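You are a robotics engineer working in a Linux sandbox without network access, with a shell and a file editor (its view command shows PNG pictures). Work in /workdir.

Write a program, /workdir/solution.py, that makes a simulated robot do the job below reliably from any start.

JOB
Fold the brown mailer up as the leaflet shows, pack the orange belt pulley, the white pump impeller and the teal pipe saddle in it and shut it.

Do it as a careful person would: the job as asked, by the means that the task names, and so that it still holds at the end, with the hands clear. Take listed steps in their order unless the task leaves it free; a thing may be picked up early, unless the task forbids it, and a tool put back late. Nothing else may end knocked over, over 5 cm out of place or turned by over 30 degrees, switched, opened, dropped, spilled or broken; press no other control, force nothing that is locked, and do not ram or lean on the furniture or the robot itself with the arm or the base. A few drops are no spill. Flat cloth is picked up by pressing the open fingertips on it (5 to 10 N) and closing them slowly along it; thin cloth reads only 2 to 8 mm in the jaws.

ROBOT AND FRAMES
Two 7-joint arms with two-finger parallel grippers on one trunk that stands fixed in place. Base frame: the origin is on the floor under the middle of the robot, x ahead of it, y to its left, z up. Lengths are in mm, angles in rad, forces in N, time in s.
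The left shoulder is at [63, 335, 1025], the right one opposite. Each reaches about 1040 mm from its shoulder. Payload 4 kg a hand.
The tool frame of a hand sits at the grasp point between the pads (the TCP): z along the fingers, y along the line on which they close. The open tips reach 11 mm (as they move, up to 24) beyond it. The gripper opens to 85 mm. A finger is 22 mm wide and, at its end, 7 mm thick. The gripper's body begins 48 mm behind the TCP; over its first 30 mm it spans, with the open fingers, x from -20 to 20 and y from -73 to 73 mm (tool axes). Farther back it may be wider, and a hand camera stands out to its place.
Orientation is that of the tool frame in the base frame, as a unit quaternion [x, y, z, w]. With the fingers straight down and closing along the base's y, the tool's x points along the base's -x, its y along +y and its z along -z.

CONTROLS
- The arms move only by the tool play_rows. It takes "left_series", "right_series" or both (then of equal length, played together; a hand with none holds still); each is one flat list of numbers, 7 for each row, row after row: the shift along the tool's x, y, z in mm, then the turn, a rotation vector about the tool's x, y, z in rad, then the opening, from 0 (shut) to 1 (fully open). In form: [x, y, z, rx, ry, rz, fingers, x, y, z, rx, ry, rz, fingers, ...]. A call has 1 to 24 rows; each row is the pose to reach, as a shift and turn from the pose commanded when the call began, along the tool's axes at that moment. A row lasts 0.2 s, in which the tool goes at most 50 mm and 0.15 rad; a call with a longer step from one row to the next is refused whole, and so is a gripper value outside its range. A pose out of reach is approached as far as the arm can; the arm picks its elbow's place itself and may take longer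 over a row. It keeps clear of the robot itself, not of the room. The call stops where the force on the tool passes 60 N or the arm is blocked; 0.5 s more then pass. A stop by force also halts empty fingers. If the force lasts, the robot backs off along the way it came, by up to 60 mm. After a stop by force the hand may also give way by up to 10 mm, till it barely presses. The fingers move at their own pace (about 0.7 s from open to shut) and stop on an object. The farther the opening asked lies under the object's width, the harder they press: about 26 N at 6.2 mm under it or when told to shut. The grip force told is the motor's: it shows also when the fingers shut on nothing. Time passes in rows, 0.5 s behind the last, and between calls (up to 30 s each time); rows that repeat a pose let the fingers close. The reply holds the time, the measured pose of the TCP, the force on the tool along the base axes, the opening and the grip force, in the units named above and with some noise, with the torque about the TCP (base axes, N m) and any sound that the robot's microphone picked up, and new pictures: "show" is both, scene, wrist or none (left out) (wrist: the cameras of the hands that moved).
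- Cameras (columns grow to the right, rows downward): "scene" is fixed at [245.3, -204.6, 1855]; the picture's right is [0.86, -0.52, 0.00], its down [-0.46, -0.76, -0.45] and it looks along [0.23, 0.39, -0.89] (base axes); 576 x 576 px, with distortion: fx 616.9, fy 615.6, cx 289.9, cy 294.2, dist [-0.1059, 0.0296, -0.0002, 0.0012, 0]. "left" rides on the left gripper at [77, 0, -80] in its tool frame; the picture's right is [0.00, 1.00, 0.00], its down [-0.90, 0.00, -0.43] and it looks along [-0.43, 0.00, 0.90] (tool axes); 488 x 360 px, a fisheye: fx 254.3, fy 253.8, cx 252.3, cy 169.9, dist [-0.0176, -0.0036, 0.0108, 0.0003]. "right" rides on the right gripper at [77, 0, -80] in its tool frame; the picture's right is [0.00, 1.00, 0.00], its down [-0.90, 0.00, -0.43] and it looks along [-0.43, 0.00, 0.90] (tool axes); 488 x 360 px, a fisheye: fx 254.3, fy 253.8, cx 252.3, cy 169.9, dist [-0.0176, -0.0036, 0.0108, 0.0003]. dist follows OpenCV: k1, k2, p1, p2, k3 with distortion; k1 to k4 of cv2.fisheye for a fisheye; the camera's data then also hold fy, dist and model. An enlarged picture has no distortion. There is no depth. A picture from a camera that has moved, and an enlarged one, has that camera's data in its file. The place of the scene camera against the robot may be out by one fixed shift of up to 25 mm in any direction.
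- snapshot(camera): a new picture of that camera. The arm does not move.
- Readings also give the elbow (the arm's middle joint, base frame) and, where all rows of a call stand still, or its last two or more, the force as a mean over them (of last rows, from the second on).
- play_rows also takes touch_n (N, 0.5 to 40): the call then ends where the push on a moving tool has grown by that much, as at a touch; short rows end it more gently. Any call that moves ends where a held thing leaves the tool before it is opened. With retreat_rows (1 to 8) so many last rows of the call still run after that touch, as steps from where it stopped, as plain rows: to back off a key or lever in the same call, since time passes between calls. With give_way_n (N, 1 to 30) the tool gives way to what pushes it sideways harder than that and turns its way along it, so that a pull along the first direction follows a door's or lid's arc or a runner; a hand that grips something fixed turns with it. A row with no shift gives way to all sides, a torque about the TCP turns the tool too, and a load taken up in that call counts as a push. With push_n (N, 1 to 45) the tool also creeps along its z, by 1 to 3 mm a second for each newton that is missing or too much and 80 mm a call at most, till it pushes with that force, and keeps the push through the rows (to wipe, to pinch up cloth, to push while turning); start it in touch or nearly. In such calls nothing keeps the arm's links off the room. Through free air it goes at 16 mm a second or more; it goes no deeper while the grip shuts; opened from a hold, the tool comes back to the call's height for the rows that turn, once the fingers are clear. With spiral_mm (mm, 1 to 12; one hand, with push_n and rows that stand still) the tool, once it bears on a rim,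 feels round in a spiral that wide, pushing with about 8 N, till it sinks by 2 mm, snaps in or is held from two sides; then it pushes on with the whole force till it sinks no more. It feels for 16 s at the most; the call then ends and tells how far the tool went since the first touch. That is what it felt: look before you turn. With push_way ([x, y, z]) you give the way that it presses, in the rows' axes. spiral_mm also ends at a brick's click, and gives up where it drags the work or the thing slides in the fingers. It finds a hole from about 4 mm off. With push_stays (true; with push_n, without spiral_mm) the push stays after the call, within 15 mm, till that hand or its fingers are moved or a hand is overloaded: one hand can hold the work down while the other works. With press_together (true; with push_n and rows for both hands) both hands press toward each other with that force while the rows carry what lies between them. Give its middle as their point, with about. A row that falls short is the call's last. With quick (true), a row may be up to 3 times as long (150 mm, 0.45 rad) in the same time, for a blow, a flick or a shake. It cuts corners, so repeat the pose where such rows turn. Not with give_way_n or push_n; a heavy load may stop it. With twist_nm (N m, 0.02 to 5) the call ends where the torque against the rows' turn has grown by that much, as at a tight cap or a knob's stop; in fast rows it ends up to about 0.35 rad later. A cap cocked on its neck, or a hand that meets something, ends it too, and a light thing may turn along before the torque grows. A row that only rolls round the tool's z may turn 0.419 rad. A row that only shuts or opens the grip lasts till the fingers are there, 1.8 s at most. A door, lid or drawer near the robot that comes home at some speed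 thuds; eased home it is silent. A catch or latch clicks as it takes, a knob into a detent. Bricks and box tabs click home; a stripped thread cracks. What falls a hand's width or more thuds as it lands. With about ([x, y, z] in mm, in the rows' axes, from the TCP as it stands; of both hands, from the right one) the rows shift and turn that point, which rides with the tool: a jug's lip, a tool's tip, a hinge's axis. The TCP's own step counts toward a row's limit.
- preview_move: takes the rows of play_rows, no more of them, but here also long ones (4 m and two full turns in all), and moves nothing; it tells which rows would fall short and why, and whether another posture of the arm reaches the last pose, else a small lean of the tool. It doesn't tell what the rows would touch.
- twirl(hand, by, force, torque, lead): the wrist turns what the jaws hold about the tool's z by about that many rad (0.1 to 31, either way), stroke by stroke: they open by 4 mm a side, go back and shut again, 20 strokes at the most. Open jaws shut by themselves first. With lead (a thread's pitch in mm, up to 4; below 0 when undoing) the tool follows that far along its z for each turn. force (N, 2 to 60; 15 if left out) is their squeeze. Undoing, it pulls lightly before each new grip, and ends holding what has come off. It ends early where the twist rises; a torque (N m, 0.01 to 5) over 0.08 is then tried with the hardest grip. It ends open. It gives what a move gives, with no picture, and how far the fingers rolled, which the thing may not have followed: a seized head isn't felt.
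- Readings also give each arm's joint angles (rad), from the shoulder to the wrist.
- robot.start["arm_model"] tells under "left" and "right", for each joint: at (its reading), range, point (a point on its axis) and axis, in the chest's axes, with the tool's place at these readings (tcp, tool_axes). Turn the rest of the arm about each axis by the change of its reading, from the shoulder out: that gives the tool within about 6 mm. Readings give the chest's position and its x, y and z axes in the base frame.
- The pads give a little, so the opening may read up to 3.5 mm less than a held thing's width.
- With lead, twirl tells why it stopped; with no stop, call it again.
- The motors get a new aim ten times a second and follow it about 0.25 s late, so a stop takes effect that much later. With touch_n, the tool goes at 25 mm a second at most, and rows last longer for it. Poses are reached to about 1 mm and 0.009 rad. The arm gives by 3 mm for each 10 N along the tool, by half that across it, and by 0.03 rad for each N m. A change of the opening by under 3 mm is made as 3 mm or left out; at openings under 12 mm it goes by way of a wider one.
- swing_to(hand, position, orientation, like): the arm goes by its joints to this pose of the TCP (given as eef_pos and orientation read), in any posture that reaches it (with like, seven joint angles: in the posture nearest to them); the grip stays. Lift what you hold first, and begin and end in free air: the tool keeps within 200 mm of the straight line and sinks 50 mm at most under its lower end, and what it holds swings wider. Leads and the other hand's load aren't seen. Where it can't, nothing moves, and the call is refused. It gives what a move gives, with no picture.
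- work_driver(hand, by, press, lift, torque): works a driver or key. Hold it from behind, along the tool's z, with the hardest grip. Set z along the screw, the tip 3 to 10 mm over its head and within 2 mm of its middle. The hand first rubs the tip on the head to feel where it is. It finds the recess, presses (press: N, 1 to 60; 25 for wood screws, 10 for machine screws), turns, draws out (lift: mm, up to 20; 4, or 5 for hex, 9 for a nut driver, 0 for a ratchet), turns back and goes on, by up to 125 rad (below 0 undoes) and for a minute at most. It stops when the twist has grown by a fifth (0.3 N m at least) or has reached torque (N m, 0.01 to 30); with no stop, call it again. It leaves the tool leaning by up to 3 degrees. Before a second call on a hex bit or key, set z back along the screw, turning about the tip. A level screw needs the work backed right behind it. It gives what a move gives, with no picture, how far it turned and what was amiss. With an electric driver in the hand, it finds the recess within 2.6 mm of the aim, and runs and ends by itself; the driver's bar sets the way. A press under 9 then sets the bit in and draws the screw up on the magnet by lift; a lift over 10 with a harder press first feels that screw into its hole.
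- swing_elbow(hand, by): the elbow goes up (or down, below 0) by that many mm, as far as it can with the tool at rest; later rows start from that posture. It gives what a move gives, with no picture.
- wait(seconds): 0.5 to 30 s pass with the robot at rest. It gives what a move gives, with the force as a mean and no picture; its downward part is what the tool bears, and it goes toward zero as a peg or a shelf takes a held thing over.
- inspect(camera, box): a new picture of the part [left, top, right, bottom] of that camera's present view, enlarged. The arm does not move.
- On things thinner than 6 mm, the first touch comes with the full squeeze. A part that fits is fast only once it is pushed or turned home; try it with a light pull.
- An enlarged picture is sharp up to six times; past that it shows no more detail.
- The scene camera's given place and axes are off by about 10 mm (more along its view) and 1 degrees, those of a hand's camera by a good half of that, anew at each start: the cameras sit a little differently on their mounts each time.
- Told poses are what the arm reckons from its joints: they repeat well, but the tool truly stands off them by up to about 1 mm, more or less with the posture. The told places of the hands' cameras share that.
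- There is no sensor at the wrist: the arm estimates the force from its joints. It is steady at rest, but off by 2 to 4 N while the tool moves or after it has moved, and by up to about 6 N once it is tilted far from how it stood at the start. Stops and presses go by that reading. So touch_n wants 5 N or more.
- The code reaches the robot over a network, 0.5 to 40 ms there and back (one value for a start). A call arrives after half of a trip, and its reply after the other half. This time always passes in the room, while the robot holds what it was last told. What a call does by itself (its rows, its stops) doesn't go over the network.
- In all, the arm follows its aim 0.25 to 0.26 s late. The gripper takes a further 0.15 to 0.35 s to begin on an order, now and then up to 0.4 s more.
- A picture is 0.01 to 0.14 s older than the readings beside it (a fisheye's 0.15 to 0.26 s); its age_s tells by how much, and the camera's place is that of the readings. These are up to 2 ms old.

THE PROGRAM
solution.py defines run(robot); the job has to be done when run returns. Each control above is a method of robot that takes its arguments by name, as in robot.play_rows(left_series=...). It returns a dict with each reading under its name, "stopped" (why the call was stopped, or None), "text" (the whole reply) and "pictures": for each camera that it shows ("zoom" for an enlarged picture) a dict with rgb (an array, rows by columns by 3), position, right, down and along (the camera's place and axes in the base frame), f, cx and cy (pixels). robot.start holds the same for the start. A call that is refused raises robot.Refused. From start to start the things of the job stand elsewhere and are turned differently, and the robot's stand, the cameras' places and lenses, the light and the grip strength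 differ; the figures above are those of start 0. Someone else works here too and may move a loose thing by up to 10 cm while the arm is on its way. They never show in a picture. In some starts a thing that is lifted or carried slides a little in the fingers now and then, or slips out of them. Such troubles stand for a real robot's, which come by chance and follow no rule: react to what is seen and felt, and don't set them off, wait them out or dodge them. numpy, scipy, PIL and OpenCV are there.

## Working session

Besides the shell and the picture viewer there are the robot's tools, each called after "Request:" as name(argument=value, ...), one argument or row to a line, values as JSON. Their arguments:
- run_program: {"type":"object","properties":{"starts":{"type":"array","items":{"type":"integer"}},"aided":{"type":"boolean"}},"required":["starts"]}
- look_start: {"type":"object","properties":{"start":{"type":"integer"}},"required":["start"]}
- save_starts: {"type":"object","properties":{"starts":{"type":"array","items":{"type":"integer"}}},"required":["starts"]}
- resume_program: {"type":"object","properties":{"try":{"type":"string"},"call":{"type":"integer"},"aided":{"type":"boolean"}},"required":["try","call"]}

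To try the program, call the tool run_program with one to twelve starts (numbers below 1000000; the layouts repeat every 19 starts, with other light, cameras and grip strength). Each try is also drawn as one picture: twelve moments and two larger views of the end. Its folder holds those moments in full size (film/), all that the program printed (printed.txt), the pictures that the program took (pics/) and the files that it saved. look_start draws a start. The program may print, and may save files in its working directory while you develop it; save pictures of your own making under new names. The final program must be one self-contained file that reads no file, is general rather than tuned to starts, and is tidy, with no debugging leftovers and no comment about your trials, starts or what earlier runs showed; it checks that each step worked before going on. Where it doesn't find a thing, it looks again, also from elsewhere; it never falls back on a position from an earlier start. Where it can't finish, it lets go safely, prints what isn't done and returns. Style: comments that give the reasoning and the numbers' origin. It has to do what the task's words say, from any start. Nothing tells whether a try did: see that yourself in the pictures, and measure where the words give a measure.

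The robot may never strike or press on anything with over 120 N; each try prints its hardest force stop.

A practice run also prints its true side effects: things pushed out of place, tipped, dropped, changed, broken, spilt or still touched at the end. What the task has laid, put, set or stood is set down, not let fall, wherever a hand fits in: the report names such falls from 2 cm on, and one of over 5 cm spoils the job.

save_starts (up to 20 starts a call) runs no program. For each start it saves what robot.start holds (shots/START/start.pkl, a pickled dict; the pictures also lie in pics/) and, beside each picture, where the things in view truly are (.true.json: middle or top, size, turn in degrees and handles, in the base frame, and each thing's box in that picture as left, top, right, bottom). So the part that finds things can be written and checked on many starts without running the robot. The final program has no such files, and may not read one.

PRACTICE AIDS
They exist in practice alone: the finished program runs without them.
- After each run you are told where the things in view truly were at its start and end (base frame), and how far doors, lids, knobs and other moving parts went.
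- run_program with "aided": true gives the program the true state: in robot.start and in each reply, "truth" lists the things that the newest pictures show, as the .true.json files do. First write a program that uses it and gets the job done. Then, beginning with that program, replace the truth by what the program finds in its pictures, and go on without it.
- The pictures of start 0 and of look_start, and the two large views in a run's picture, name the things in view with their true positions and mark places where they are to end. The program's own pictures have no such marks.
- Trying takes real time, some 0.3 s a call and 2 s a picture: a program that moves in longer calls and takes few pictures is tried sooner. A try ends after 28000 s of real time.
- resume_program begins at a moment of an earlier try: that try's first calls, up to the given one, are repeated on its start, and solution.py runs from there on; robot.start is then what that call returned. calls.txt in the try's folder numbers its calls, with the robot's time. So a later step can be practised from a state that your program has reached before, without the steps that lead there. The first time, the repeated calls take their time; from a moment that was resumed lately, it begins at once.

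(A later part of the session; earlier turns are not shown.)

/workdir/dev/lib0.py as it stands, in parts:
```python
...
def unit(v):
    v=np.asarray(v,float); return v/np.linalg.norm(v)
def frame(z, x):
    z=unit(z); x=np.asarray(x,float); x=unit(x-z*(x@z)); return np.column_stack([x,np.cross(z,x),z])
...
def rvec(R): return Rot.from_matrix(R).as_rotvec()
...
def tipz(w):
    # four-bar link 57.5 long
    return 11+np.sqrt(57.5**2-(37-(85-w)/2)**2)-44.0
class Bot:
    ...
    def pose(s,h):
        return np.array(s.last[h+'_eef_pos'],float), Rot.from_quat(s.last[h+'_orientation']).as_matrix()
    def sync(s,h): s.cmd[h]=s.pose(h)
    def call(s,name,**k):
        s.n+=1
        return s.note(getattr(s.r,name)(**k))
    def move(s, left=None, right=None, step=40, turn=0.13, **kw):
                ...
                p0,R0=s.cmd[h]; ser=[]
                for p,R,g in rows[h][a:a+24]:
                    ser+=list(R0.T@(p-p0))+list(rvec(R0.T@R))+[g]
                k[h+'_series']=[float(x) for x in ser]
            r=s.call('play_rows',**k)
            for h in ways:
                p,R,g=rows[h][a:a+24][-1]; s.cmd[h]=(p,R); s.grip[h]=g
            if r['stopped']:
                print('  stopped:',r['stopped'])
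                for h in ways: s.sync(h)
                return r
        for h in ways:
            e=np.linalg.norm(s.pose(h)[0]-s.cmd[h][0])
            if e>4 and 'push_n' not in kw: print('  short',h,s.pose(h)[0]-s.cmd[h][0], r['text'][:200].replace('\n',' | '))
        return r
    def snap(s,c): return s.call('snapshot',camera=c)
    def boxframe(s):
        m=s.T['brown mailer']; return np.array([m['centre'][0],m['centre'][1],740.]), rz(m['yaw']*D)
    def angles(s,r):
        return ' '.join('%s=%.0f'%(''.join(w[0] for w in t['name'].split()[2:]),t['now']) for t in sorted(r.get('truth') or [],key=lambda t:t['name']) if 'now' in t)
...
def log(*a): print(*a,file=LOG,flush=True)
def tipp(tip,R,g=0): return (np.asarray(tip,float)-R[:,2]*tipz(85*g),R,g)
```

Request:
run_program(
  starts=[15],
  aided=true,
)

```text
start 15: the program crashed; ended at 21 s after 18 calls; force stops 0; side effects: none; picture: runs/004_start15/film.png
truly, at the start (base frame, mm): brown mailer middle [479.0, 160.0, 741.0], turned -87.0 degrees; orange belt pulley middle [561.0, -141.0, 752.0], turned -89.0 degrees; brown mailer inside top [483.0, 160.0, 743.0], turned -87.0 degrees; white pump impeller middle [631.0, -139.0, 752.0], turned -89.0 degrees; teal pipe saddle middle [701.0, -137.0, 752.0], turned -89.0 degrees; brown mailer left outer wall middle [472.0, 282.0, 741.0], turned to -0.0 degrees (shut 90.0, open 0.0); brown mailer left back ear middle [556.0, 272.0, 741.0], turned to 0.0 degrees (shut 90.0, open 0.0); brown mailer back wall middle [564.0, 165.0, 741.0], turned to -0.0 degrees (shut 90.0, open 0.0); brown mailer left wall top middle [469.0, 320.0, 741.0], turned to -0.0 degrees (shut 90.0, open 0.0); brown mailer left front ear middle [389.0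, 262.0, 741.0], turned to -0.0 degrees (shut 90.0, open 0.0); brown mailer front wall middle [394.0, 155.0, 741.0], turned to 0.0 degrees (shut 90.0, open 0.0); grey order tray middle [631.0, -139.0, 744.0], turned -89.0 degrees; brown mailer left inner wall middle [467.0, 356.0, 741.0], turned to -0.0 degrees (shut 90.0, open 0.0); brown mailer right inner wall middle [491.0, -36.0, 741.0], turned to -0.0 degrees (shut 90.0, open 0.0); brown mailer left lid wing middle [642.0, 272.0, 741.0], turned to 0.0 degrees (shut 90.0, open 0.0); brown mailer lid middle [648.0, 170.0, 741.0], turned to -0.0 degrees (shut 90.0, open 0.0)
truly, at the end (base frame, mm): brown mailer middle [479.0, 160.0, 741.0], turned -87.0 degrees; orange belt pulley middle [561.0, -141.0, 752.0], turned -89.0 degrees; brown mailer inside top [483.0, 160.0, 743.0], turned -87.0 degrees; white pump impeller middle [631.0, -139.0, 752.0], turned -89.0 degrees; teal pipe saddle middle [701.0, -137.0, 752.0], turned -89.0 degrees; brown mailer left outer wall middle [472.0, 282.0, 741.0], turned to -0.0 degrees (shut 90.0, open 0.0); brown mailer left back ear middle [556.0, 272.0, 741.0], turned to 0.0 degrees (shut 90.0, open 0.0); brown mailer back wall middle [564.0, 165.0, 741.0], turned to -0.0 degrees (shut 90.0, open 0.0); brown mailer left wall top middle [469.0, 320.0, 741.0], turned to -0.0 degrees (shut 90.0, open 0.0); brown mailer left front ear middle [389.0, 262.0, 741.0], turned to -0.0 degrees (shut 90.0, open 0.0); brown mailer left inner wall middle [467.0, 356.0, 741.0], turned to -0.0 degrees (shut 90.0, open 0.0); brown mailer front wall middle [394.0, 155.0, 741.0], turned to 0.0 degrees (shut 90.0, open 0.0); brown mailer left lid wing middle [642.0, 272.0, 741.0], turned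 to 0.0 degrees (shut 90.0, open 0.0); brown mailer lid middle [648.0, 170.0, 741.0], turned to -0.0 degrees (shut 90.0, open 0.0); brown mailer right back ear middle [569.0, 57.0, 741.0], turned to 0.0 degrees (shut 90.0, open 0.0); brown mailer right outer wall middle [486.0, 38.0, 741.0], turned to -0.0 degrees (shut 90.0, open 0.0)
truly, parts that move: brown mailer left outer wall turns from 90 (shut) to 0 (open) degrees: -0 at the start, -0 to -0 on the way, -0 at the end; brown mailer left back ear turns from 90 (shut) to 0 (open) degrees: 0 at the start, 0 to 0 on the way, 0 at the end; brown mailer back wall turns from 90 (shut) to 0 (open) degrees: -0 at the start, -0 to -0 on the way, -0 at the end; brown mailer left wall top turns from 90 (shut) to 0 (open) degrees: -0 at the start, -0 to -0 on the way, -0 at the end; brown mailer left front ear turns from 90 (shut) to 0 (open) degrees: -0 at the start, -0 to -0 on the way, -0 at the end; brown mailer front wall turns from 90 (shut) to 0 (open) degrees: 0 at the start, 0 to 0 on the way, 0 at the end; brown mailer left inner wall turns from 90 (shut) to 0 (open) degrees: -0 at the start, -0 to -0 on the way, -0 at the end; brown mailer right inner wall turns from 90 (shut) to 0 (open) degrees: -0 at the start, -0 to -0 on the way, -0 at the end
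 -44.6 155.4] clock: 14.4 | left_eef_pos: [502.1, 230.2, 876.4] | left_orientation: [0.54, 0.819, -0.157, 0.11] | left_force: [1.7, -0.7, -0.5] | left_moment: [0.14, 0.34, 0.02] | left_grip_width: 0.0 | left_gripper_force: 22.
  short right [ 29.1 -44.4 155.6] clock: 15.3 | left_eef_pos: [502.1, 230.2, 876.4] | left_orientation: [0.54, 0.819, -0.157, 0.11] | left_force: [1.8, -0.6, -0.4] | left_moment: [0.14, 0.35, 0.03] | left_grip_width: 0.0 | left_gripper_force: 22.
  short right [ 29.1 -44.6 155.6] clock: 16.4 | left_eef_pos: [502.1, 230.2, 876.4] | left_orientation: [0.54, 0.819, -0.157, 0.11] | left_force: [1.7, -0.8, -0.4] | left_moment: [0.15, 0.35, 0.02] | left_grip_width: 0.0 | left_gripper_force: 22.
  short right [ 29.  -44.3 155.6] clock: 17.5 | left_eef_pos: [502.1, 230.2, 876.4] | left_orientation: [0.54, 0.819, -0.157, 0.11] | left_force: [1.7, -0.7, -0.5] | left_moment: [0.15, 0.34, 0.03] | left_grip_width: 0.0 | left_gripper_force: 22.
  short right [ 28.9 -44.4 155.7] clock: 18.9 | left_eef_pos: [502.0, 230.2, 876.4] | left_orientation: [0.54, 0.819, -0.157, 0.11] | left_force: [1.7, -0.7, -0.4] | left_moment: [0.15, 0.35, 0.03] | left_grip_width: 0.0 | left_gripper_force: 22.
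  short right [ 29.4 -44.2 155.8] clock: 20.1 | left_eef_pos: [502.1, 230.3, 876.4] | left_orientation: [0.54, 0.819, -0.157, 0.11] | left_force: [1.7, -0.7, -0.4] | left_moment: [0.15, 0.35, 0.03] | left_grip_width: 0.0 | left_gripper_force: 22.
  short right [ 28.6 -44.5 155.8] clock: 21.5 | left_eef_pos: [502.1, 230.2, 876.4] | left_orientation: [0.54, 0.819, -0.157, 0.11] | left_force: [1.8, -0.7, -0.4] | left_moment: [0.15, 0.35, 0.02] | left_grip_width: 0.0 | left_gripper_force: 22.
Traceback (most recent call last):
  File "solution.py", line 101, in run
    b.snap('right');r=b.snap('scene');st('s',r)
                                      ~~^^^^^^^
  File "solution.py", line 88, in st
    log(tag,b.angles(r),'| box',b.T['brown mailer']['centre'],b.T['brown mailer']['yaw'],'L',B.T@(b.pose('left')[0]-O),B.T@r['left_force'],'R',B.T@(b.pose('right')[0]-O),B.T@r['right_force'],r['stopped'])
                                                                                                                           ~^^^^^^^^^^^^^^
KeyError: 'left_force'
```

```bash
cd /workdir; cat $(ls -d runs/* | tail -1)/log.txt
```

```text
a bw=-0 fw=0 lbe=0 lfe=-0 liw=-0 llw=0 low=-0 lwt=-0 l=-0 rfe=-0 row=-0 | box [479.0, 160.0, 741.0] -87.0 L [-69.   29.7 152.7] [ 1.   1.  -1.9] R [ 105.6 -113.9  191.4] [ 1.1 -2.   0.9] None
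press bw=-0 fw=0 lbe=0 lfe=-0 liw=-0 llw=0 low=-0 lwt=-0 l=-0 rfe=-0 row=-0 | box [479.0, 160.0, 741.0] -87.0 L [-68.9  26.6 136.1] [ 0.7  2.  -0.2] R [ 105.8 -113.8  191.7] [ 1.1 -2.2  0.8] None
clock: 5.2
left_eef_pos: [502.0, 230.2, 876.1]
left_orientation: [0.541, 0.819, -0.157, 0.11]
left_force: [2.0, -0.6, -0.2]
left_moment: [0.24, 0.36, -0.03]
left_grip_width: 0.0
left_gripper_force: 22.9
left_joint angles: [-0.482, 1.82, -2.389, 1.796, 1.532, 2.047, 3.056]
left_elbow: [415.0, 534.1, 925.1]
left hand out of reach, approached as far as the arm can: row 7 (row 7: joint 6, 7 at its end (1 is at the shoulder); short by 3.0 mm and 0.0 rad)
right_eef_pos: [370.9, 48.4, 931.7]
right_orientation: [-0.024, 1.0, 0.001, 0.0]
right_force: [-2.1, -1.2, 0.8]
right_moment: [0.46, -0.34, 0.14]
right_grip_width: 0.0
right_gripper_force: 20.1
right_joint angles: [0.475, 0.625, -0.67, 1.515, 0.408, 1.143, 1.965]
right_elbow: [278.9, -224.9, 1368.8]
left joints allow a turn about the tool's z of: [0.0, -6.283]
chest position: [0.0, -0.1, 1024.8]
chest axes: [[1.0, 0.0, 0.0], [0.0, 1.0, 0.0], [0.0, 0.0, 1.0]]
table bw=-0 fw=0 lbe=0 lfe=-0 liw=-0 llw=0 low=-0 lwt=-0 l=-0 rfe=-0 row=-0 | box [479.0, 160.0, 741.0] -87.0 L [-68.9  26.7 136.4] [ 0.6  2.  -0.3] R [ 105.8 -113.2  174.4] [ 0.2 -2.7  1.7] None
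w bw=-0 fw=0 lbe=0 lfe=-0 liw=-0 llw=0 low=-0 lwt=-0 l=-0 rfe=-0 row=-0 | box [479.0, 160.0, 741.0] -87.0 L [-68.9  26.7 136.4] [ 0.6  2.  -0.2] R [ 105.8 -113.2  174.8] [ 0.2 -2.7  1.8] None
up bw=-0 fw=0 lbe=0 lfe=-0 liw=-0 llw=0 low=-0 lwt=-0 l=-0 rbe=0 row=-0 | box [479.0, 160.0, 741.0] -87.0 L [-68.9  26.7 136.4] [ 0.9  1.7 -0.5] R [ 105.5 -113.9  331.8] [ 1.8 -2.5 -0.8] None
in bw=-0 fw=0 lbe=0 lfe=-0 liw=-0 llw=0 low=-0 lwt=-0 l=-0 rbe=0 row=-0 | box [479.0, 160.0, 741.0] -87.0 L [-68.9  26.6 136.4] [ 0.8  1.7 -0.4] R [ 106.  -107.5  331.2] [ 0.5 -1.9  2.4] None
in bw=-0 fw=0 lbe=0 lfe=-0 liw=-0 llw=0 low=-0 lwt=-0 l=-0 rbe=0 row=-0 | box [479.0, 160.0, 741.0] -87.0 L [-68.9  26.7 136.4] [ 0.8  1.7 -0.4] R [ 105.9 -106.8  332.1] [-0.3  0.5  2.1] None
in bw=-0 fw=0 lbe=0 lfe=-0 liw=-0 llw=0 low=-0 lwt=-0 l=-0 rbe=0 row=-0 | box [479.0, 160.0, 741.0] -87.0 L [-68.9  26.7 136.4] [ 0.8  1.7 -0.4] R [ 105.6 -105.8  331.9] [-1.1 -1.3  0.6] None
in bw=-0 fw=0 lbe=0 lfe=-0 liw=-0 llw=0 low=-0 lwt=-0 l=-0 rbe=0 row=-0 | box [479.0, 160.0, 741.0] -87.0 L [-68.9  26.7 136.4] [ 0.8  1.8 -0.4] R [ 105.5 -105.   331.9] [-1.4 -1.9  0.7] None
in bw=-0 fw=0 lbe=0 lfe=-0 liw=-0 llw=0 low=-0 lwt=-0 l=-0 rbe=0 row=-0 | box [479.0, 160.0, 741.0] -87.0 L [-68.9  26.7 136.4] [ 0.8  1.7 -0.5] R [ 106.  -103.5  331.7] [-3.5 -0.8  1.4] None
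in bw=-0 fw=0 lbe=0 lfe=-0 liw=-0 llw=0 low=-0 lwt=-0 l=-0 rbe=0 row=-0 | box [479.0, 160.0, 741.0] -87.0 L [-68.9  26.7 136.4] [ 0.7  1.8 -0.4] R [ 105.9 -102.8  331.9] [-0.7 -2.1  0.6] None
lift3 bw=-0 fw=0 lbe=0 lfe=-0 liw=-0 llw=0 low=-0 lwt=-0 l=-0 rbe=0 row=-0 | box [479.0, 160.0, 741.0] -87.0 L [-68.9  26.7 136.4] [ 0.9  1.7 -0.4] R [ 106.1 -102.7  335.4] [ 0.5 -1.3  2.4] None
lift6 bw=-0 fw=0 lbe=0 lfe=-0 liw=-0 llw=0 low=-0 lwt=-0 l=-0 rbe=0 row=-0 | box [479.0, 160.0, 741.0] -87.0 L [-68.9  26.7 136.4] [ 0.8  1.7 -0.5] R [ 105.8 -102.5  338.9] [-0.5 -2.3 -0.2] None
lift10 bw=-0 fw=0 lbe=0 lfe=-0 liw=-0 llw=0 low=-0 lwt=-0 l=-0 rbe=0 row=-0 | box [479.0, 160.0, 741.0] -87.0 L [-68.9  26.6 136.4] [ 0.8  1.7 -0.4] R [ 105.8 -102.   343.6] [-1.1 -1.6  1.6] None
lift15 bw=-0 fw=0 lbe=0 lfe=-0 liw=-0 llw=0 low=-0 lwt=-0 l=-0 rbe=0 row=-0 | box [479.0, 160.0, 741.0] -87.0 L [-69.   26.7 136.4] [ 0.8  1.7 -0.4] R [ 105.7 -100.2  349.4] [-0.  -0.6  1.4] None
lift20 bw=-0 fw=0 lbe=0 lfe=-0 liw=-0 llw=0 low=-0 lwt=-0 l=-0 rbe=0 row=-0 | box [479.0, 160.0, 741.0] -87.0 L [-68.9  26.7 136.4] [ 0.8  1.8 -0.4] R [106.  -99.2 355. ] [-1.7 -1.  -0.5] None
```

```bash
cd /workdir; head -c 900 runs/004_start15/printed.txt; python3 -c "
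import cv2;im=cv2.imread('runs/004_start15/film.png');print(im.shape)"; ls runs/004_start15/pics; python3 -c "
import cv2;im=cv2.imread('runs/004_start15/film/11_21s.png');print(im.shape)"; ls runs/004_start15/film
```

```text
  short left [ -2.4  -1.9 111.1] clock: 3.3 | left_eef_pos: [505.0, 230.5, 892.7] | left_orientation: [0.543, 0.817, -0.158, 0.109] | left_force: [1.0, -0.9, -1.9] | left_moment: [0.13, 0.32, 0.07] | left_grip_width: 0.0 | left_gripper_force: 22
  short right [ 28.5 -44.2 155.2] clock: 3.3 | left_eef_pos: [505.0, 230.5, 892.7] | left_orientation: [0.543, 0.817, -0.158, 0.109] | left_force: [1.0, -0.9, -1.9] | left_moment: [0.13, 0.32, 0.07] | left_grip_width: 0.0 | left_gripper_force: 22
  short left [ -5.4  -2.2 119.5] clock: 5.2 | left_eef_pos: [502.0, 230.2, 876.1] | left_orientation: [0.541, 0.819, -0.157, 0.11] | left_force: [2.0, -0.6, -0.2] | left_moment: [0.24, 0.36, -0.03] | left_grip_width: 0.0 | left_gripper_force: 22
  short right [ 29.2 -44.4 155.2] clock: 7.5 | left_eef_pos: [502.1, 230.2, 876.4] | left_orientation: [0.541, 0.819, -0.157, 0.11] | left_force: [2.0, -0.5, -0.(1000, 1280, 3)
000_left.json
000_left.png
000_right.json
000_right.png
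000_scene.json
000_scene.png
001_left.json
001_left.png
001_right.json
001_right.png
001_scene.json
001_scene.png
020_right.json
020_right.png
021_scene.json
021_scene.png
(400, 640, 3)
00_0s.png
01_3s.png
02_3s.png
03_9s.png
04_9s.png
05_14s.png
06_14s.png
07_20s.png
08_20s.png
09_21s.png
10_21s.png
11_21s.png
```

View /workdir/runs/004_start15/film.png

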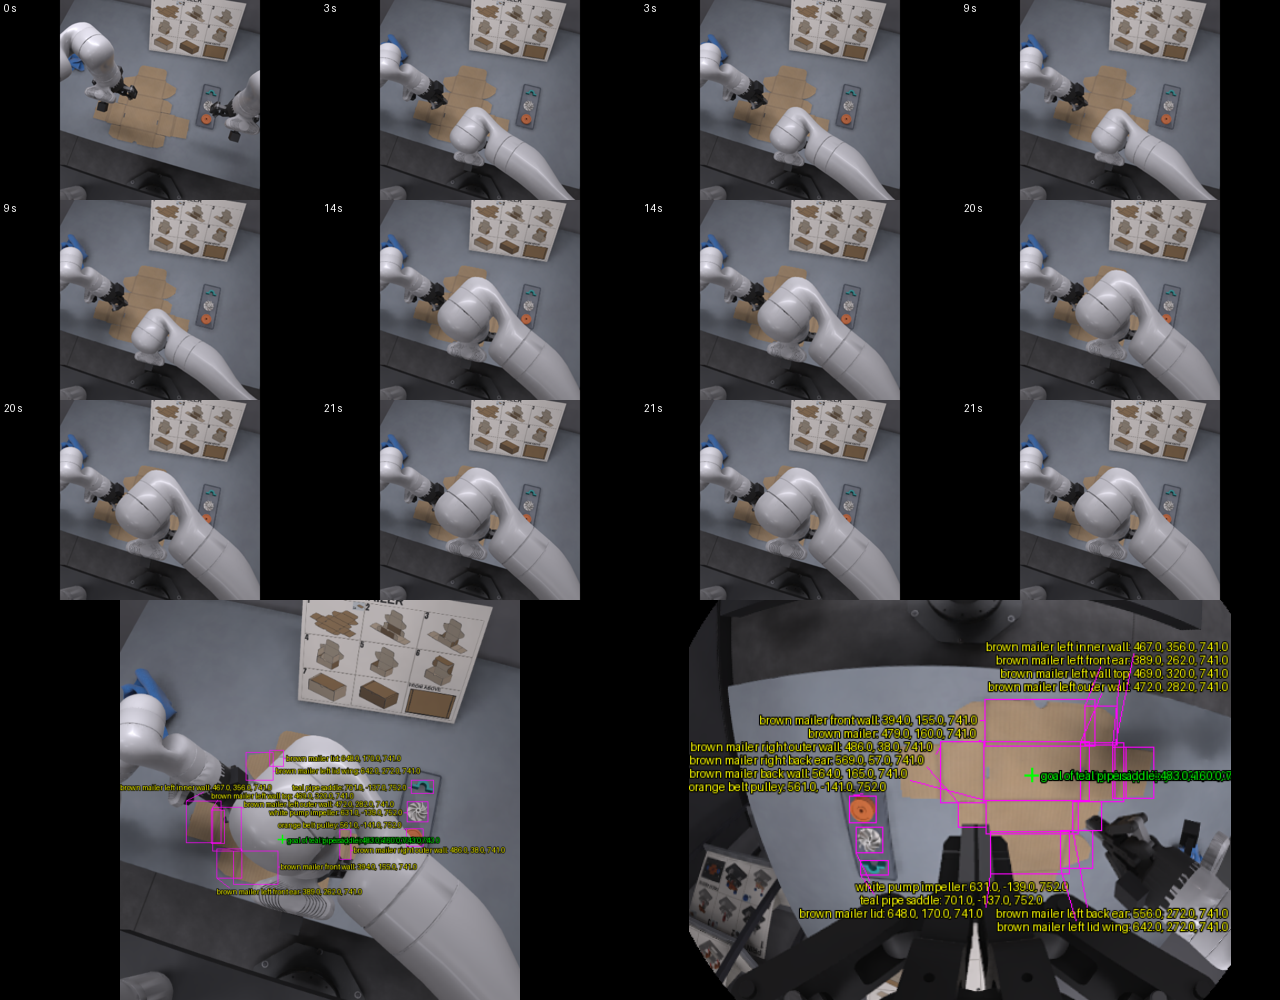

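```bash
cd /workdir; cat > dev/kin.py <<'EOF'
class Arm:
    def __init__(s, start, h):
        m=start['arm_model'][h]; C=np.array(start['chest axes']).T; c=np.array(start['chest position'])
        s.h=h; s.at=np.array(m['at']); s.lim=np.array(m['range'])
        s.pt=np.array(m['point'])@C.T+c; s.ax=np.array([unit(a) for a in np.array(m['axis'])@C.T])
        s.tcp=C@m['tcp']+c; A=C@np.array(m['tool_axes']).T; s.R=frame(A[:,2],A[:,0])
        s.K=np.array([[[0,-a[2],a[1]],[a[2],0,-a[0]],[-a[1],a[0],0]] for a in s.ax]); s.K2=s.K@s.K
    def fk(s,q):
        d=np.asarray(q)-s.at; Rs=np.eye(3)+np.sin(d)[:,None,None]*s.K+(1-np.cos(d))[:,None,None]*s.K2
        R=np.eye(3); t=np.zeros(3); P=np.empty((7,3)); A=np.empty((7,3))
        for i in range(7):
            P[i]=R@s.pt[i]+t; A[i]=R@s.ax[i]; R=R@Rs[i]; t=P[i]-R@s.pt[i]
        return R@s.tcp+t, R@s.R, P, A
    def ik(s,p,R,q0,it=40,pref=None,gain=0.0):
        q=np.array(q0,float)
        for k in range(it):
            p1,R1,P,A=s.fk(q); e=np.r_[(p-p1)/300,rvec(R@R1.T)]
            if np.abs(e).max()<3e-4 and (pref is None or k>it//2): return q
            J=np.vstack([np.cross(A,p1-P).T/300,A.T]); Ji=J.T@np.linalg.inv(J@J.T+1e-3*np.eye(6))
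            dq=Ji@e
            if pref is not None and k<it//2: dq+=(np.eye(7)-Ji@J)@(gain*(pref-q))
            q=q+dq*min(1,0.5/np.abs(dq).max())
        return None
    def margin(s,q): return min((q-s.lim[:,0]).min(),(s.lim[:,1]-q).min())
    def family(s,p,R,n=13):
        """postures with the elbow from inside over the top to outside"""
        out=[]; S=s.pt[1]; Wc=p-R[:,2]*309; az=np.arctan2(*(Wc-S)[1::-1])
        sg=1 if s.h=='left' else -1
        q=np.array([-az*(-s.ax[0][2]),0.5,0,1.5,0,1.1,0]); q[0]=az*np.sign(s.ax[0][2])
        best=None
        for q7 in (0,2,-2):
            q[6]=q7; q1=s.ik(p,R,q)
            if q1 is not None and q1[3]>0 and q1[1]>0: best=q1; break
        if best is None: return []
        for d in (1,-1):
            q=best.copy(); nprev=None
            for k in range(n):
                if d==1 or k: out.append((q+np.pi)%(2*np.pi)-np.pi)
                p1,R1,P,A=s.fk(q); J=np.vstack([np.cross(A,p1-P).T/300,A.T]); nv=np.linalg.svd(J)[2][-1]
                nv=nv*(np.sign(nv@nprev) if nprev is not None else d*np.sign(nv[2])); nprev=nv
                q=s.ik(p,R,q+0.3*nv)
                if q is None: break
        return out
    def choose(s,p,R):
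        F=s.family(p,R)
        if not F: return None
        def cost(q):
            P=s.fk(q)[2]
            return -P[3][2]/100+20*max(0,0.45-s.margin(q))
        return min(F,key=cost)
EOF
cat > dev/t2.py <<'EOF'
import sys; sys.path.insert(0,'dev')
from lib0 import *
exec(open('dev/kin.py').read())
np.set_printoptions(precision=2)
s=pickle.load(open('shots/15/start.pkl','rb'))
L=Arm(s,'left');Rr=Arm(s,'right')
print(L.fk([-0.482, 1.82, -2.389, 1.796, 1.532, 2.047, 3.056])[0],[502.0, 230.2, 876.1])
print(L.fk([-0.944, 1.817, -1.117, 2.054, -0.552, 0.826, 2.73])[0],[366.7, 101.6, 979.8])
print(Rr.fk([0.475, 0.625, -0.67, 1.515, 0.408, 1.143, 1.965])[0],[370.9, 48.4, 931.7])
print(L.fk(np.zeros(7))[2],L.fk(np.zeros(7))[3],L.fk(np.zeros(7))[:2]);print(Rr.fk(np.zeros(7))[3],Rr.fk(np.zeros(7))[:2])
for i in range(19):
    s=pickle.load(open(f'shots/{i}/start.pkl','rb')); print(i,s['left_joint angles'],s['right_joint angles'])
for tilt in (0,20,40,60,75):
    R=frame([0,-np.sin(tilt*D),-np.cos(tilt*D)],[1,0,0]); p=np.array([480,100,770.])
    t=time.time();q=L.choose(p,R); print(tilt,q,L.margin(q),L.fk(q)[2][3],time.time()-t)
EOF
python3 dev/t2.py
```

```text
[502.04 230.71 876.8 ] [502.0, 230.2, 876.1]
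[366.7  101.17 979.7 ] [366.7, 101.6, 979.8]
[370.8   48.34 931.46] [370.9, 48.4, 931.7]
[[  60.    329.9   896.4 ]
 [  60.05  335.29 1024.8 ]
 [  60.    341.65 1235.1 ]
 [  60.01  335.32 1445.58]
 [  60.11  328.92 1654.04]
 [  60.1   328.74 1759.95]
 [  60.12  328.62 1927.35]] [[ 0.  0. -1.]
 [-0.  1.  0.]
 [ 0.  0.  1.]
 [-0.  1. -0.]
 [ 0.  0.  1.]
 [-0.  1.  0.]
 [ 0.  0.  1.]] (array([  60.14,  328.62, 2069.45]), array([[-1.,  0.,  0.],
       [-0., -1.,  0.],
       [ 0.,  0.,  1.]]))
[[ 0.  0.  1.]
 [ 0.  1.  0.]
 [-0. -0. -1.]
 [ 0.  1. -0.]
 [ 0.  0. -1.]
 [ 0.  1.  0.]
 [ 0.  0. -1.]] (array([  60.  , -328.86, 2069.37]), array([[-1., -0., -0.],
       [ 0., -1., -0.],
       [-0., -0.,  1.]]))
0 [0.489, 0.571, 1.054, 1.527, -0.504, 1.339, -2.529] [-0.204, 0.436, 0.508, 1.41, -0.215, 1.349, -2.421]
1 [0.155, 0.609, -0.501, 1.307, 0.288, 1.297, 2.485] [0.689, 0.63, 1.408, 1.587, -0.625, 1.461, -2.382]
2 [-0.065, 0.515, -0.679, 1.319, 0.318, 1.414, 2.541] [-0.234, 0.3, -0.848, 1.506, 0.225, 1.436, 2.519]
3 [-0.304, 0.499, -0.819, 1.56, 0.377, 1.244, 2.567] [-0.019, 0.368, -0.731, 1.408, 0.246, 1.456, 2.435]
4 [0.096, 0.557, -0.51, 1.332, 0.269, 1.323, 2.534] [0.515, 0.442, 0.92, 1.492, -0.353, 1.382, -2.717]
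5 [-0.538, 0.408, -1.009, 1.464, 0.346, 1.459, 2.669] [-0.031, 0.335, -0.686, 1.463, 0.213, 1.419, 2.482]
6 [0.4, 0.41, -0.297, 1.244, 0.117, 1.503, 2.461] [-0.695, 0.543, -1.367, 1.45, 0.531, 1.567, 2.503]
7 [-0.396, 0.621, -1.189, 1.398, 0.571, 1.497, 2.381] [-0.119, 0.569, -0.775, 1.405, 0.4, 1.326, 2.471]
8 [0.374, 0.421, -0.346, 1.262, 0.14, 1.48, 2.438] [-0.62, 0.686, -1.11, 1.468, 0.618, 1.368, 2.618]
9 [-0.253, 0.288, -0.522, 1.473, 0.143, 1.419, 2.869] [-0.29, 0.536, -0.967, 1.358, 0.435, 1.47, 2.489]
10 [-0.103, 0.49, -0.6, 1.503, 0.284, 1.239, 2.602] [-0.632, 0.585, -1.349, 1.471, 0.571, 1.531, 2.442]
11 [0.456, 0.374, -0.45, 1.506, 0.166, 1.299, 2.218] [0.616, 0.45, 1.295, 1.62, -0.44, 1.407, -2.414]
12 [-0.04, 0.365, -0.757, 1.395, 0.248, 1.478, 2.436] [-0.689, 0.668, -1.443, 1.581, 0.665, 1.482, 2.356]
13 [0.213, 0.616, -0.494, 1.164, 0.281, 1.426, 2.471] [2.098, -0.62, 1.442, 1.644, 0.614, 1.583, 2.464]
14 [-0.616, 0.634, -1.161, 1.536, 0.588, 1.361, 2.545] [0.096, 0.599, -0.593, 1.274, 0.326, 1.365, 2.47]
15 [-0.195, 0.445, -0.66, 1.503, 0.278, 1.29, 2.648] [-0.08, 0.525, -0.686, 1.37, 0.332, 1.36, 2.532]
16 [-0.595, 0.431, -1.087, 1.497, 0.382, 1.443, 2.639] [0.012, 0.353, -0.646, 1.492, 0.215, 1.367, 2.47]
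17 [-0.086, 0.527, -0.644, 1.463, 0.321, 1.26, 2.55] [-0.641, 0.559, -1.335, 1.447, 0.541, 1.552, 2.473]
18 [0.047, 0.592, -0.621, 1.328, 0.34, 1.328, 2.471] [-0.557, 0.564, -1.272, 1.422, 0.538, 1.539, 2.459]
0 [ 0.55  0.76  0.08  1.74 -0.09  0.65 -0.42] 0.7921658302391741 [ 309.55  183.21 1330.28] 0.03350210189819336
20 [ 0.31  0.74  0.04  1.89 -0.76  0.54  0.39] 0.6399546413133494 [ 332.01  247.47 1335.16] 0.025508642196655273
40 [ 0.16  0.85  0.12  1.96 -1.31  0.82  1.09] 0.5753694394803359 [ 373.13  286.32 1302.59] 0.020374774932861328
60 [-0.06  1.05  0.05  1.91 -1.4   1.11  1.37] 0.6186086102900674 [ 424.15  357.07 1234.03] 0.02512335777282715
75 [-0.13  1.23  0.05  1.82 -1.41  1.37  1.49] 0.6739344615155467 [ 453.33  387.01 1163.21] 0.021396398544311523
```

```bash
cd /workdir; cat > dev/x0.py <<'EOF'
class X(Bot):
    def __init__(s,robot,start=None):
        Bot.__init__(s,robot)
        s.arm={h:Arm(robot.start if 'arm_model' in robot.start else start,h) for h in ('left','right')}
    def box(s):
        s.O,s.B=s.boxframe(); return s.O,s.B
    def W(s,*p): return s.O+s.B@np.array(p,float)
    def F(s,z,x): return s.B@frame(z,x)
    def tip(s,p,R,g=0): return tipp(s.W(*p),R,g)
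    def swing(s,h,t):
        q=s.arm[h].choose(t[0],t[1])
        r=s.call('swing_to',hand=h,position=[float(x) for x in t[0]],orientation=[float(x) for x in Rot.from_matrix(t[1]).as_quat()],like=[float(x) for x in q])
        s.sync(h)
        return s.move(**{h:[t]})
    def tipnow(s,h):
        p,R=s.pose(h); return s.B.T@(p+R[:,2]*tipz(s.last[h+'_grip_width'])-s.O)
    def st(s,tag,r=None,only=None):
        r=r or s.last; l=s.last
        a=s.angles(r)
        a=' '.join(x for x in a.split() if not x.endswith(('=0','=-0')))
        m=s.T['brown mailer']
        ex=[x for x in r['text'].split('\n') if not x.startswith(('clock','left_','right_','chest','left joints','right joints'))]
        log(tag,a,'| box',(s.B.T@(np.array(m['centre'])-s.O)).round(0),m['yaw'],m['tilt'],'L',s.tipnow('left'),s.B.T@l['left_force'],'R',s.tipnow('right'),s.B.T@l['right_force'],' '.join(ex)[:260])
EOF
cat > dev/e2.py <<'EOF'
def run(robot):
    b=X(robot); b.box()
    RL=b.F([0.6,-0.1,-1],[0,1,0])
    RR=b.F([0,0,-1],[0,1,0])
    b.swing('left',b.tip((-70,30,150),RL)); b.st('sw')
    b.swing('right',b.tip((60,-140,150),RR)); b.st('sw')
    b.move(left=[b.tip((-60,30,20),RL)],right=[b.tip((60,-140,12),RR)],show='both'); b.st('a')
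    b.move(left=[b.tip((-60,30,-5),RL)],touch_n=15,step=3); b.st('press')
    b.move(right=[b.tip((60,-140,-5),RR)],touch_n=6,step=2); b.st('table')
    b.call('wait',seconds=0.5); b.st('w')
    z0=b.tipnow('right')[2]
    b.move(right=[b.tip((60,-140,z0+1),RR)]); b.st('up')
    for v in (-134,-133,-132,-131,-130,-129.5):
        b.move(right=[b.tip((60,v,z0+1),RR)]*2); b.st('in')
    for a in (3,6,10,15,20):
        b.move(right=[b.tip((60,-51.5-11-67*np.cos(a*D),z0+1+67*np.sin(a*D)),RR)]*2,step=2); b.st('lift%d'%a)
    b.snap('right');b.snap('scene')
EOF
cat > mk.sh <<'EOF'
#!/bin/bash
cat dev/lib0.py dev/kin.py dev/x0.py "$@" > solution.py
EOF
cat > lg.sh <<'EOF'
#!/bin/bash
d=$(ls -d runs/* | tail -1); echo $d $(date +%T); cat $d/log.txt
EOF
chmod +x mk.sh lg.sh; sed -i "s/print('  stopped:'/log('  stopped:'/; s/print('  short',h,s.pose(h)\[0\]-s.cmd\[h\]\[0\], r\['text'\]\[:200\].replace('\\\\n',' | '))/log('  short',h,s.pose(h)[0]-s.cmd[h][0]); s.sync(h)/" dev/lib0.py; grep -n "short" dev/lib0.py; ./mk.sh dev/e2.py
```

```text
72:            if e>4 and 'push_n' not in kw: log('  short',h,s.pose(h)[0]-s.cmd[h][0]); s.sync(h)
```

Request:
run_program(
  starts=[15],
  aided=true,
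)

```text
start 15: the program ran to its end; ended at 40 s after 22 calls; force stops 0; side effects: parcel is still touched; picture: runs/005_start15/film.png
truly, at the start (base frame, mm): brown mailer middle [479.0, 160.0, 741.0], turned -87.0 degrees; orange belt pulley middle [561.0, -141.0, 752.0], turned -89.0 degrees; brown mailer inside top [483.0, 160.0, 743.0], turned -87.0 degrees; white pump impeller middle [631.0, -139.0, 752.0], turned -89.0 degrees; teal pipe saddle middle [701.0, -137.0, 752.0], turned -89.0 degrees; brown mailer left outer wall middle [472.0, 282.0, 741.0], turned to -0.0 degrees (shut 90.0, open 0.0); brown mailer left back ear middle [556.0, 272.0, 741.0], turned to 0.0 degrees (shut 90.0, open 0.0); brown mailer back wall middle [564.0, 165.0, 741.0], turned to -0.0 degrees (shut 90.0, open 0.0); brown mailer left wall top middle [469.0, 320.0, 741.0], turned to -0.0 degrees (shut 90.0, open 0.0); brown mailer left front ear middle [389.0, 262.0, 741.0], turned to -0.0 degrees (shut 90.0, open 0.0); brown mailer front wall middle [394.0, 155.0, 741.0], turned to 0.0 degrees (shut 90.0, open 0.0); grey order tray middle [631.0, -139.0, 744.0], turned -89.0 degrees; brown mailer left inner wall middle [467.0, 356.0, 741.0], turned to -0.0 degrees (shut 90.0, open 0.0); brown mailer right inner wall middle [491.0, -36.0, 741.0], turned to -0.0 degrees (shut 90.0, open 0.0); brown mailer left lid wing middle [642.0, 272.0, 741.0], turned to 0.0 degrees (shut 90.0, open 0.0); brown mailer lid middle [648.0, 170.0, 741.0], turned to -0.0 degrees (shut 90.0, open 0.0)
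truly, at the end (base frame, mm): brown mailer middle [479.0, 160.0, 741.0], turned -87.0 degrees; orange belt pulley middle [561.0, -141.0, 752.0], turned -89.0 degrees; brown mailer inside top [483.0, 160.0, 743.0], turned -87.0 degrees; white pump impeller middle [631.0, -139.0, 752.0], turned -89.0 degrees; teal pipe saddle middle [701.0, -137.0, 752.0], turned -89.0 degrees; brown mailer left outer wall middle [472.0, 282.0, 742.0], turned to 0.0 degrees (shut 90.0, open 0.0); brown mailer left back ear middle [556.0, 273.0, 742.0], turned to 0.0 degrees (shut 90.0, open 0.0); brown mailer right front ear middle [401.0, 48.0, 742.0], turned to -0.0 degrees (shut 90.0, open 0.0); brown mailer front wall middle [394.0, 155.0, 742.0], turned to -0.0 degrees (shut 90.0, open 0.0); brown mailer back wall middle [564.0, 165.0, 741.0], turned to 0.0 degrees (shut 90.0, open 0.0); brown mailer left wall top middle [469.0, 320.0, 742.0], turned to -0.0 degrees (shut 90.0, open 0.0); brown mailer left front ear middle [389.0, 263.0, 742.0], turned to 0.0 degrees (shut 90.0, open 0.0); brown mailer left inner wall middle [467.0, 356.0, 742.0], turned to -0.0 degrees (shut 90.0, open 0.0); brown mailer left lid wing middle [642.0, 272.0, 741.0], turned to 0.0 degrees (shut 90.0, open 0.0); brown mailer right outer wall middle [486.0, 38.0, 742.0], turned to -0.0 degrees (shut 90.0, open 0.0); brown mailer lid middle [648.0, 170.0, 742.0], turned to -0.0 degrees (shut 90.0, open 0.0)
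truly, parts that move: brown mailer left outer wall turns from 90 (shut) to 0 (open) degrees: -0 at the start, -0 to -0 on the way, 0 at the end; brown mailer left back ear turns from 90 (shut) to 0 (open) degrees: 0 at the start, 0 to 0 on the way, 0 at the end; brown mailer back wall turns from 90 (shut) to 0 (open) degrees: -0 at the start, -0 to -0 on the way, 0 at the end; brown mailer left wall top turns from 90 (shut) to 0 (open) degrees: -0 at the start, -0 to -0 on the way, -0 at the end; brown mailer left front ear turns from 90 (shut) to 0 (open) degrees: -0 at the start, -0 to -0 on the way, 0 at the end; brown mailer front wall turns from 90 (shut) to 0 (open) degrees: 0 at the start, 0 to 0 on the way, -0 at the end; brown mailer left inner wall turns from 90 (shut) to 0 (open) degrees: -0 at the start, -0 to -0 on the way, -0 at the end; brown mailer right inner wall turns from 90 (shut) to 0 (open) degrees: -0 at the start, -0 to -0 on the way, -0 at the end
```

```bash
cd /workdir; ./lg.sh
```

```text
runs/005_start15 01:36:56
sw  | box [0. 0. 1.] -87.0 0 L [-70.7  29.8 150. ] [ 1.6  0.7 -0.3] R [334.2  19.6 267. ] [0.7 0.9 0.8] 
sw  | box [0. 0. 1.] -87.0 0 L [-70.5  29.8 150. ] [ 1.5  1.1 -0.7] R [  59.9 -139.9  150.2] [-0.2 -0.8  2.4] 
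a  | box [0. 0. 1.] -87.0 0 L [-59.9  29.8  20.6] [ 1.1  1.4 -1.5] R [  59.8 -140.1   12.5] [-0.4 -0.6  1.1] 
  stopped: stopped in row 9 (left hand): the force on the tool changed by as much as was asked; the commanded pose now lies on the row's line, as far along as the tool got
press  | box [0. 0. 1.] -87.0 0 L [-60.   30.1   5.3] [1.3 0.6 2.2] R [  60.4 -140.2   12. ] [ 0.  -1.7  1.6] stopped in row 9 (left hand): the force on the tool changed by as much as was asked; the commanded pose now lies on the row's line, as far along as the tool got
  stopped: stopped in row 9 (right hand): the force on the tool changed by as much as was asked; the commanded pose now lies on the row's line, as far along as the tool got
table  | box [0. 0. 1.] -87.0 0 L [-60.   30.1   5.7] [1.8 1.1 0.6] R [  60.4 -140.2    0.2] [-0.1 -0.1  1.3] stopped in row 9 (right hand): the force on the tool changed by as much as was asked; the commanded pose now lies on the row's line, as far along as the tool got
w  | box [0. 0. 1.] -87.0 0 L [-60.   30.1   5.6] [1.8 1.  0.4] R [  60.2 -140.     0.2] [-0.3 -0.1  0.8] 
up  | box [0. 0. 1.] -87.0 0 L [-60.   30.1   5.6] [1.8 1.  0.5] R [  60.3 -140.1    1.1] [-0.3 -1.4  0.5] 
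in  | box [0. 0. 1.] -87.0 0 L [-60.   30.1   5.6] [1.8 1.  0.4] R [  60.4 -133.6    1.4] [-0.4 -3.1  0.9] 
in  | box [0. 0. 1.] -87.0 0 L [-60.   30.1   5.6] [1.7 1.  0.4] R [  60.4 -132.7    1.3] [-1.4 -2.2  1.9] 
in  | box [0. 0. 1.] -87.0 0 L [-60.   30.1   5.6] [1.7 1.  0.5] R [  60.2 -131.8    1.2] [-0.2 -1.2  2.3] 
in  | box [0. 0. 1.] -87.0 0 L [-60.   30.1   5.6] [1.8 1.  0.4] R [  59.9 -131.1    1.1] [-0.1 -0.5  0.7] 
in  | box [0. 0. 1.] -87.0 0 L [-60.   30.1   5.6] [1.7 1.  0.5] R [  59.9 -130.     1.1] [ 0.7 -0.3  0.6] 
in  | box [0. 0. 1.] -87.0 0 L [-60.   30.1   5.6] [1.7 1.  0.4] R [  59.8 -130.     1.1] [ 0.7 -0.3  0.6] 
lift3  | box [0. 0. 1.] -87.0 0 L [-60.   30.1   5.6] [1.7 1.  0.5] R [  61.  -129.8    4.5] [ 0.1 -1.8 -0.1] 
lift6  | box [0. 0. 1.] -87.0 0 L [-60.   30.1   5.6] [1.7 1.  0.5] R [  60.4 -129.3    7.8] [ 0.6 -1.  -0.1] 
lift10  | box [0. 0. 1.] -87.0 0 L [-60.   30.1   5.6] [1.6 0.9 0.4] R [  60.2 -128.5   12.3] [ 0.9 -3.3  0.5] 
lift15  | box [0. 0. 1.] -87.0 0 L [-60.   30.1   5.6] [1.7 1.  0.5] R [  60.2 -127.3   18.8] [-0.6 -0.4  1.1] 
lift20  | box [0. 0. 1.] -87.0 0 L [-60.   30.1   5.6] [1.7 1.  0.4] R [  60.8 -125.5   23.9] [ 1.4 -2.7  0.5] 
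```

```bash
cd /workdir; sed -i "s/log('  stopped:',r\['stopped'\])/pass/" dev/lib0.py; sed -i "s/' '.join(ex)\[:260\]/' '.join(ex).replace('the force on the tool changed by as much as was asked; the commanded pose now lies on the row\\\\'s line, as far along as the tool got','T')[:200]/" dev/x0.py; cat > dev/e2.py <<'EOF'
def run(robot):
    b=X(robot); b.box()
    RL=b.F([0.6,-0.1,-1],[0,1,0])
    RR=b.F([0,0,-1],[0,1,0])
    b.swing('left',b.tip((-70,30,150),RL))
    b.swing('right',b.tip((60,-140,150),RR))
    b.move(left=[b.tip((-60,30,20),RL)],right=[b.tip((60,-140,12),RR)])
    b.move(left=[b.tip((-60,30,0),RL)],step=4); b.st('press')
    b.move(right=[b.tip((60,-140,0.7),RR)],step=4); b.st('table')
    for v in (-131,-130,-129,-128,-127,-126):
        b.move(right=[b.tip((60,v,0.7),RR)]*2); b.st('in')
        if (b.B.T@b.last['right_force'])[1]<-6: break
    L=-v-11-51.5
    for a in (2,4,6,10,15,20,30):
        b.move(right=[b.tip((60,-51.5-11-L*np.cos(a*D),0.7+L*np.sin(a*D)),RR)]*2,step=2); b.st('lift%d'%a)
    b.snap('right');b.snap('left')
EOF
./mk.sh dev/e2.py
```

```text
(no output)
```

Request:
run_program(
  starts=[15],
  aided=true,
)

```text
start 15: the program ran to its end; ended at 39 s after 22 calls; force stops 0; side effects: parcel is still touched; picture: runs/006_start15/film.png
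truly, at the start (base frame, mm): brown mailer middle [479.0, 160.0, 741.0], turned -87.0 degrees; orange belt pulley middle [561.0, -141.0, 752.0], turned -89.0 degrees; brown mailer inside top [483.0, 160.0, 743.0], turned -87.0 degrees; white pump impeller middle [631.0, -139.0, 752.0], turned -89.0 degrees; teal pipe saddle middle [701.0, -137.0, 752.0], turned -89.0 degrees; brown mailer left outer wall middle [472.0, 282.0, 741.0], turned to -0.0 degrees (shut 90.0, open 0.0); brown mailer left back ear middle [556.0, 272.0, 741.0], turned to 0.0 degrees (shut 90.0, open 0.0); brown mailer back wall middle [564.0, 165.0, 741.0], turned to -0.0 degrees (shut 90.0, open 0.0); brown mailer left wall top middle [469.0, 320.0, 741.0], turned to -0.0 degrees (shut 90.0, open 0.0); brown mailer left front ear middle [389.0, 262.0, 741.0], turned to -0.0 degrees (shut 90.0, open 0.0); brown mailer front wall middle [394.0, 155.0, 741.0], turned to 0.0 degrees (shut 90.0, open 0.0); grey order tray middle [631.0, -139.0, 744.0], turned -89.0 degrees; brown mailer left inner wall middle [467.0, 356.0, 741.0], turned to -0.0 degrees (shut 90.0, open 0.0); brown mailer right inner wall middle [491.0, -36.0, 741.0], turned to -0.0 degrees (shut 90.0, open 0.0); brown mailer left lid wing middle [642.0, 272.0, 741.0], turned to 0.0 degrees (shut 90.0, open 0.0); brown mailer lid middle [648.0, 170.0, 741.0], turned to -0.0 degrees (shut 90.0, open 0.0)
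truly, at the end (base frame, mm): brown mailer middle [481.0, 159.0, 741.0], turned -85.0 degrees; orange belt pulley middle [561.0, -141.0, 752.0], turned -89.0 degrees; brown mailer inside top [485.0, 160.0, 743.0], turned -85.0 degrees; white pump impeller middle [631.0, -139.0, 752.0], turned -89.0 degrees; teal pipe saddle middle [701.0, -137.0, 752.0], turned -89.0 degrees; brown mailer left outer wall middle [471.0, 281.0, 741.0], turned to 0.0 degrees (shut 90.0, open 0.0); brown mailer left back ear middle [556.0, 273.0, 741.0], turned to 0.0 degrees (shut 90.0, open 0.0); brown mailer right front ear middle [406.0, 45.0, 742.0], turned to 0.0 degrees (shut 90.0, open 0.0); brown mailer front wall middle [396.0, 152.0, 742.0], turned to 1.3 degrees (shut 90.0, open 0.0); brown mailer back wall middle [567.0, 166.0, 741.0], turned to 0.0 degrees (shut 90.0, open 0.0); brown mailer left wall top middle [468.0, 319.0, 742.0], turned to -0.0 degrees (shut 90.0, open 0.0); brown mailer left front ear middle [389.0, 260.0, 742.0], turned to 0.0 degrees (shut 90.0, open 0.0); brown mailer left inner wall middle [465.0, 355.0, 742.0], turned to -0.0 degrees (shut 90.0, open 0.0); brown mailer left lid wing middle [641.0, 274.0, 741.0], turned to 0.0 degrees (shut 90.0, open 0.0); brown mailer right outer wall middle [491.0, 37.0, 742.0], turned to -0.0 degrees (shut 90.0, open 0.0); brown mailer lid middle [650.0, 173.0, 742.0], turned to -0.0 degrees (shut 90.0, open 0.0)
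truly, parts that move: brown mailer left outer wall turns from 90 (shut) to 0 (open) degrees: -0 at the start, -0 to -0 on the way, 0 at the end; brown mailer left back ear turns from 90 (shut) to 0 (open) degrees: 0 at the start, 0 to 0 on the way, 0 at the end; brown mailer back wall turns from 90 (shut) to 0 (open) degrees: -0 at the start, -0 to -0 on the way, 0 at the end; brown mailer left wall top turns from 90 (shut) to 0 (open) degrees: -0 at the start, -0 to -0 on the way, -0 at the end; brown mailer left front ear turns from 90 (shut) to 0 (open) degrees: -0 at the start, -0 to -0 on the way, 0 at the end; brown mailer front wall turns from 90 (shut) to 0 (open) degrees: 0 at the start, 0 to 1.3 on the way, 1.3 at the end; brown mailer left inner wall turns from 90 (shut) to 0 (open) degrees: -0 at the start, -0 to -0 on the way, -0 at the end; brown mailer right inner wall turns from 90 (shut) to 0 (open) degrees: -0 at the start, -0 to -0 on the way, -0 at the end
```

```bash
cd /workdir; ./lg.sh
```

```text
runs/006_start15 01:38:09
  short left [-0.3  0.1  4.1]
press  | box [0. 0. 1.] -87.0 0 L [-60.1  29.7   4.1] [ 0.5 -0.8  8.6] R [  61.1 -139.7   11.8] [-0.8 -2.7  2.1] 
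table  | box [0. 0. 1.] -87.0 0 L [-60.2  29.7   4. ] [ 0.5 -0.8  8.9] R [  60.7 -139.6    0.1] [-1.3 -1.8  1.7] 
in  | box [0. 0. 1.] -87.0 0 L [-60.1  29.7   4.1] [ 0.3 -0.8  8.9] R [  60.4 -130.4    0.6] [-1.2 -2.2  1.4] 
in  | box [0. 0. 1.] -87.0 0 L [-60.1  29.8   4.1] [ 0.4 -0.7  8.8] R [  60.4 -129.9    0.3] [ 0.7 -1.6  1.1] 
in  | box [0. 0. 1.] -87.0 0 L [-60.1  29.8   4.1] [ 0.4 -0.6  8.7] R [  60.4 -128.7    0.5] [-1.5 -0.9  0.9] 
in  | box [0. 0. 1.] -86.0 0 L [-60.   30.    4.1] [ 0.6 -0.6  8.8] R [  60.5 -128.3    0.4] [-1.2 -1.9  0.9] 
in  | box [1. 2. 1.] -86.0 0 L [-59.9  30.3   4.2] [0.7 0.3 8.6] R [  61.3 -126.4    0.7] [ 0.9 -5.9  1.2] 
in  | box [1. 2. 1.] -86.0 0 L [-59.9  30.4   4.2] [0.8 0.5 8.5] R [  60.9 -125.7    0.8] [ 0.7 -5.5  1.1] 
lift2 fw=1 | box [1. 2. 2.] -85.0 0 L [-59.9  30.5   4.2] [0.6 0.5 8.5] R [  60.9 -125.9    2. ] [ 0.2 -3.5 -0.1] 
lift4 fw=1 | box [1. 2. 1.] -85.0 0 L [-59.9  30.5   4.2] [0.7 0.7 8.4] R [  61.2 -125.5    5.2] [-0.1 -1.3 -0.6] 
lift6 fw=1 | box [1. 2. 1.] -85.0 0 L [-59.9  30.5   4.2] [0.8 0.5 8.5] R [  61.1 -124.7    7.1] [-0.3 -1.3  1. ] 
lift10 fw=1 | box [1. 2. 1.] -85.0 0 L [-59.9  30.5   4.2] [0.7 0.6 8.5] R [  60.9 -124.1   11.3] [-0.2 -2.2  0.6] 
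lift15 fw=1 | box [1. 2. 1.] -85.0 0 L [-59.9  30.5   4.2] [0.8 0.5 8.5] R [  60.9 -123.    16.9] [-1.2 -0.9  0.8] 
lift20 fw=1 | box [1. 2. 1.] -85.0 0 L [-59.9  30.5   4.2] [0.7 0.6 8.5] R [  60.2 -122.4   22.2] [-0.8 -0.7  1.9] 
lift30 fw=1 | box [1. 2. 1.] -85.0 0 L [-59.9  30.5   4.2] [0.8 0.6 8.5] R [  60.8 -117.2   32.1] [-0.8  1.1  1.6] 
```

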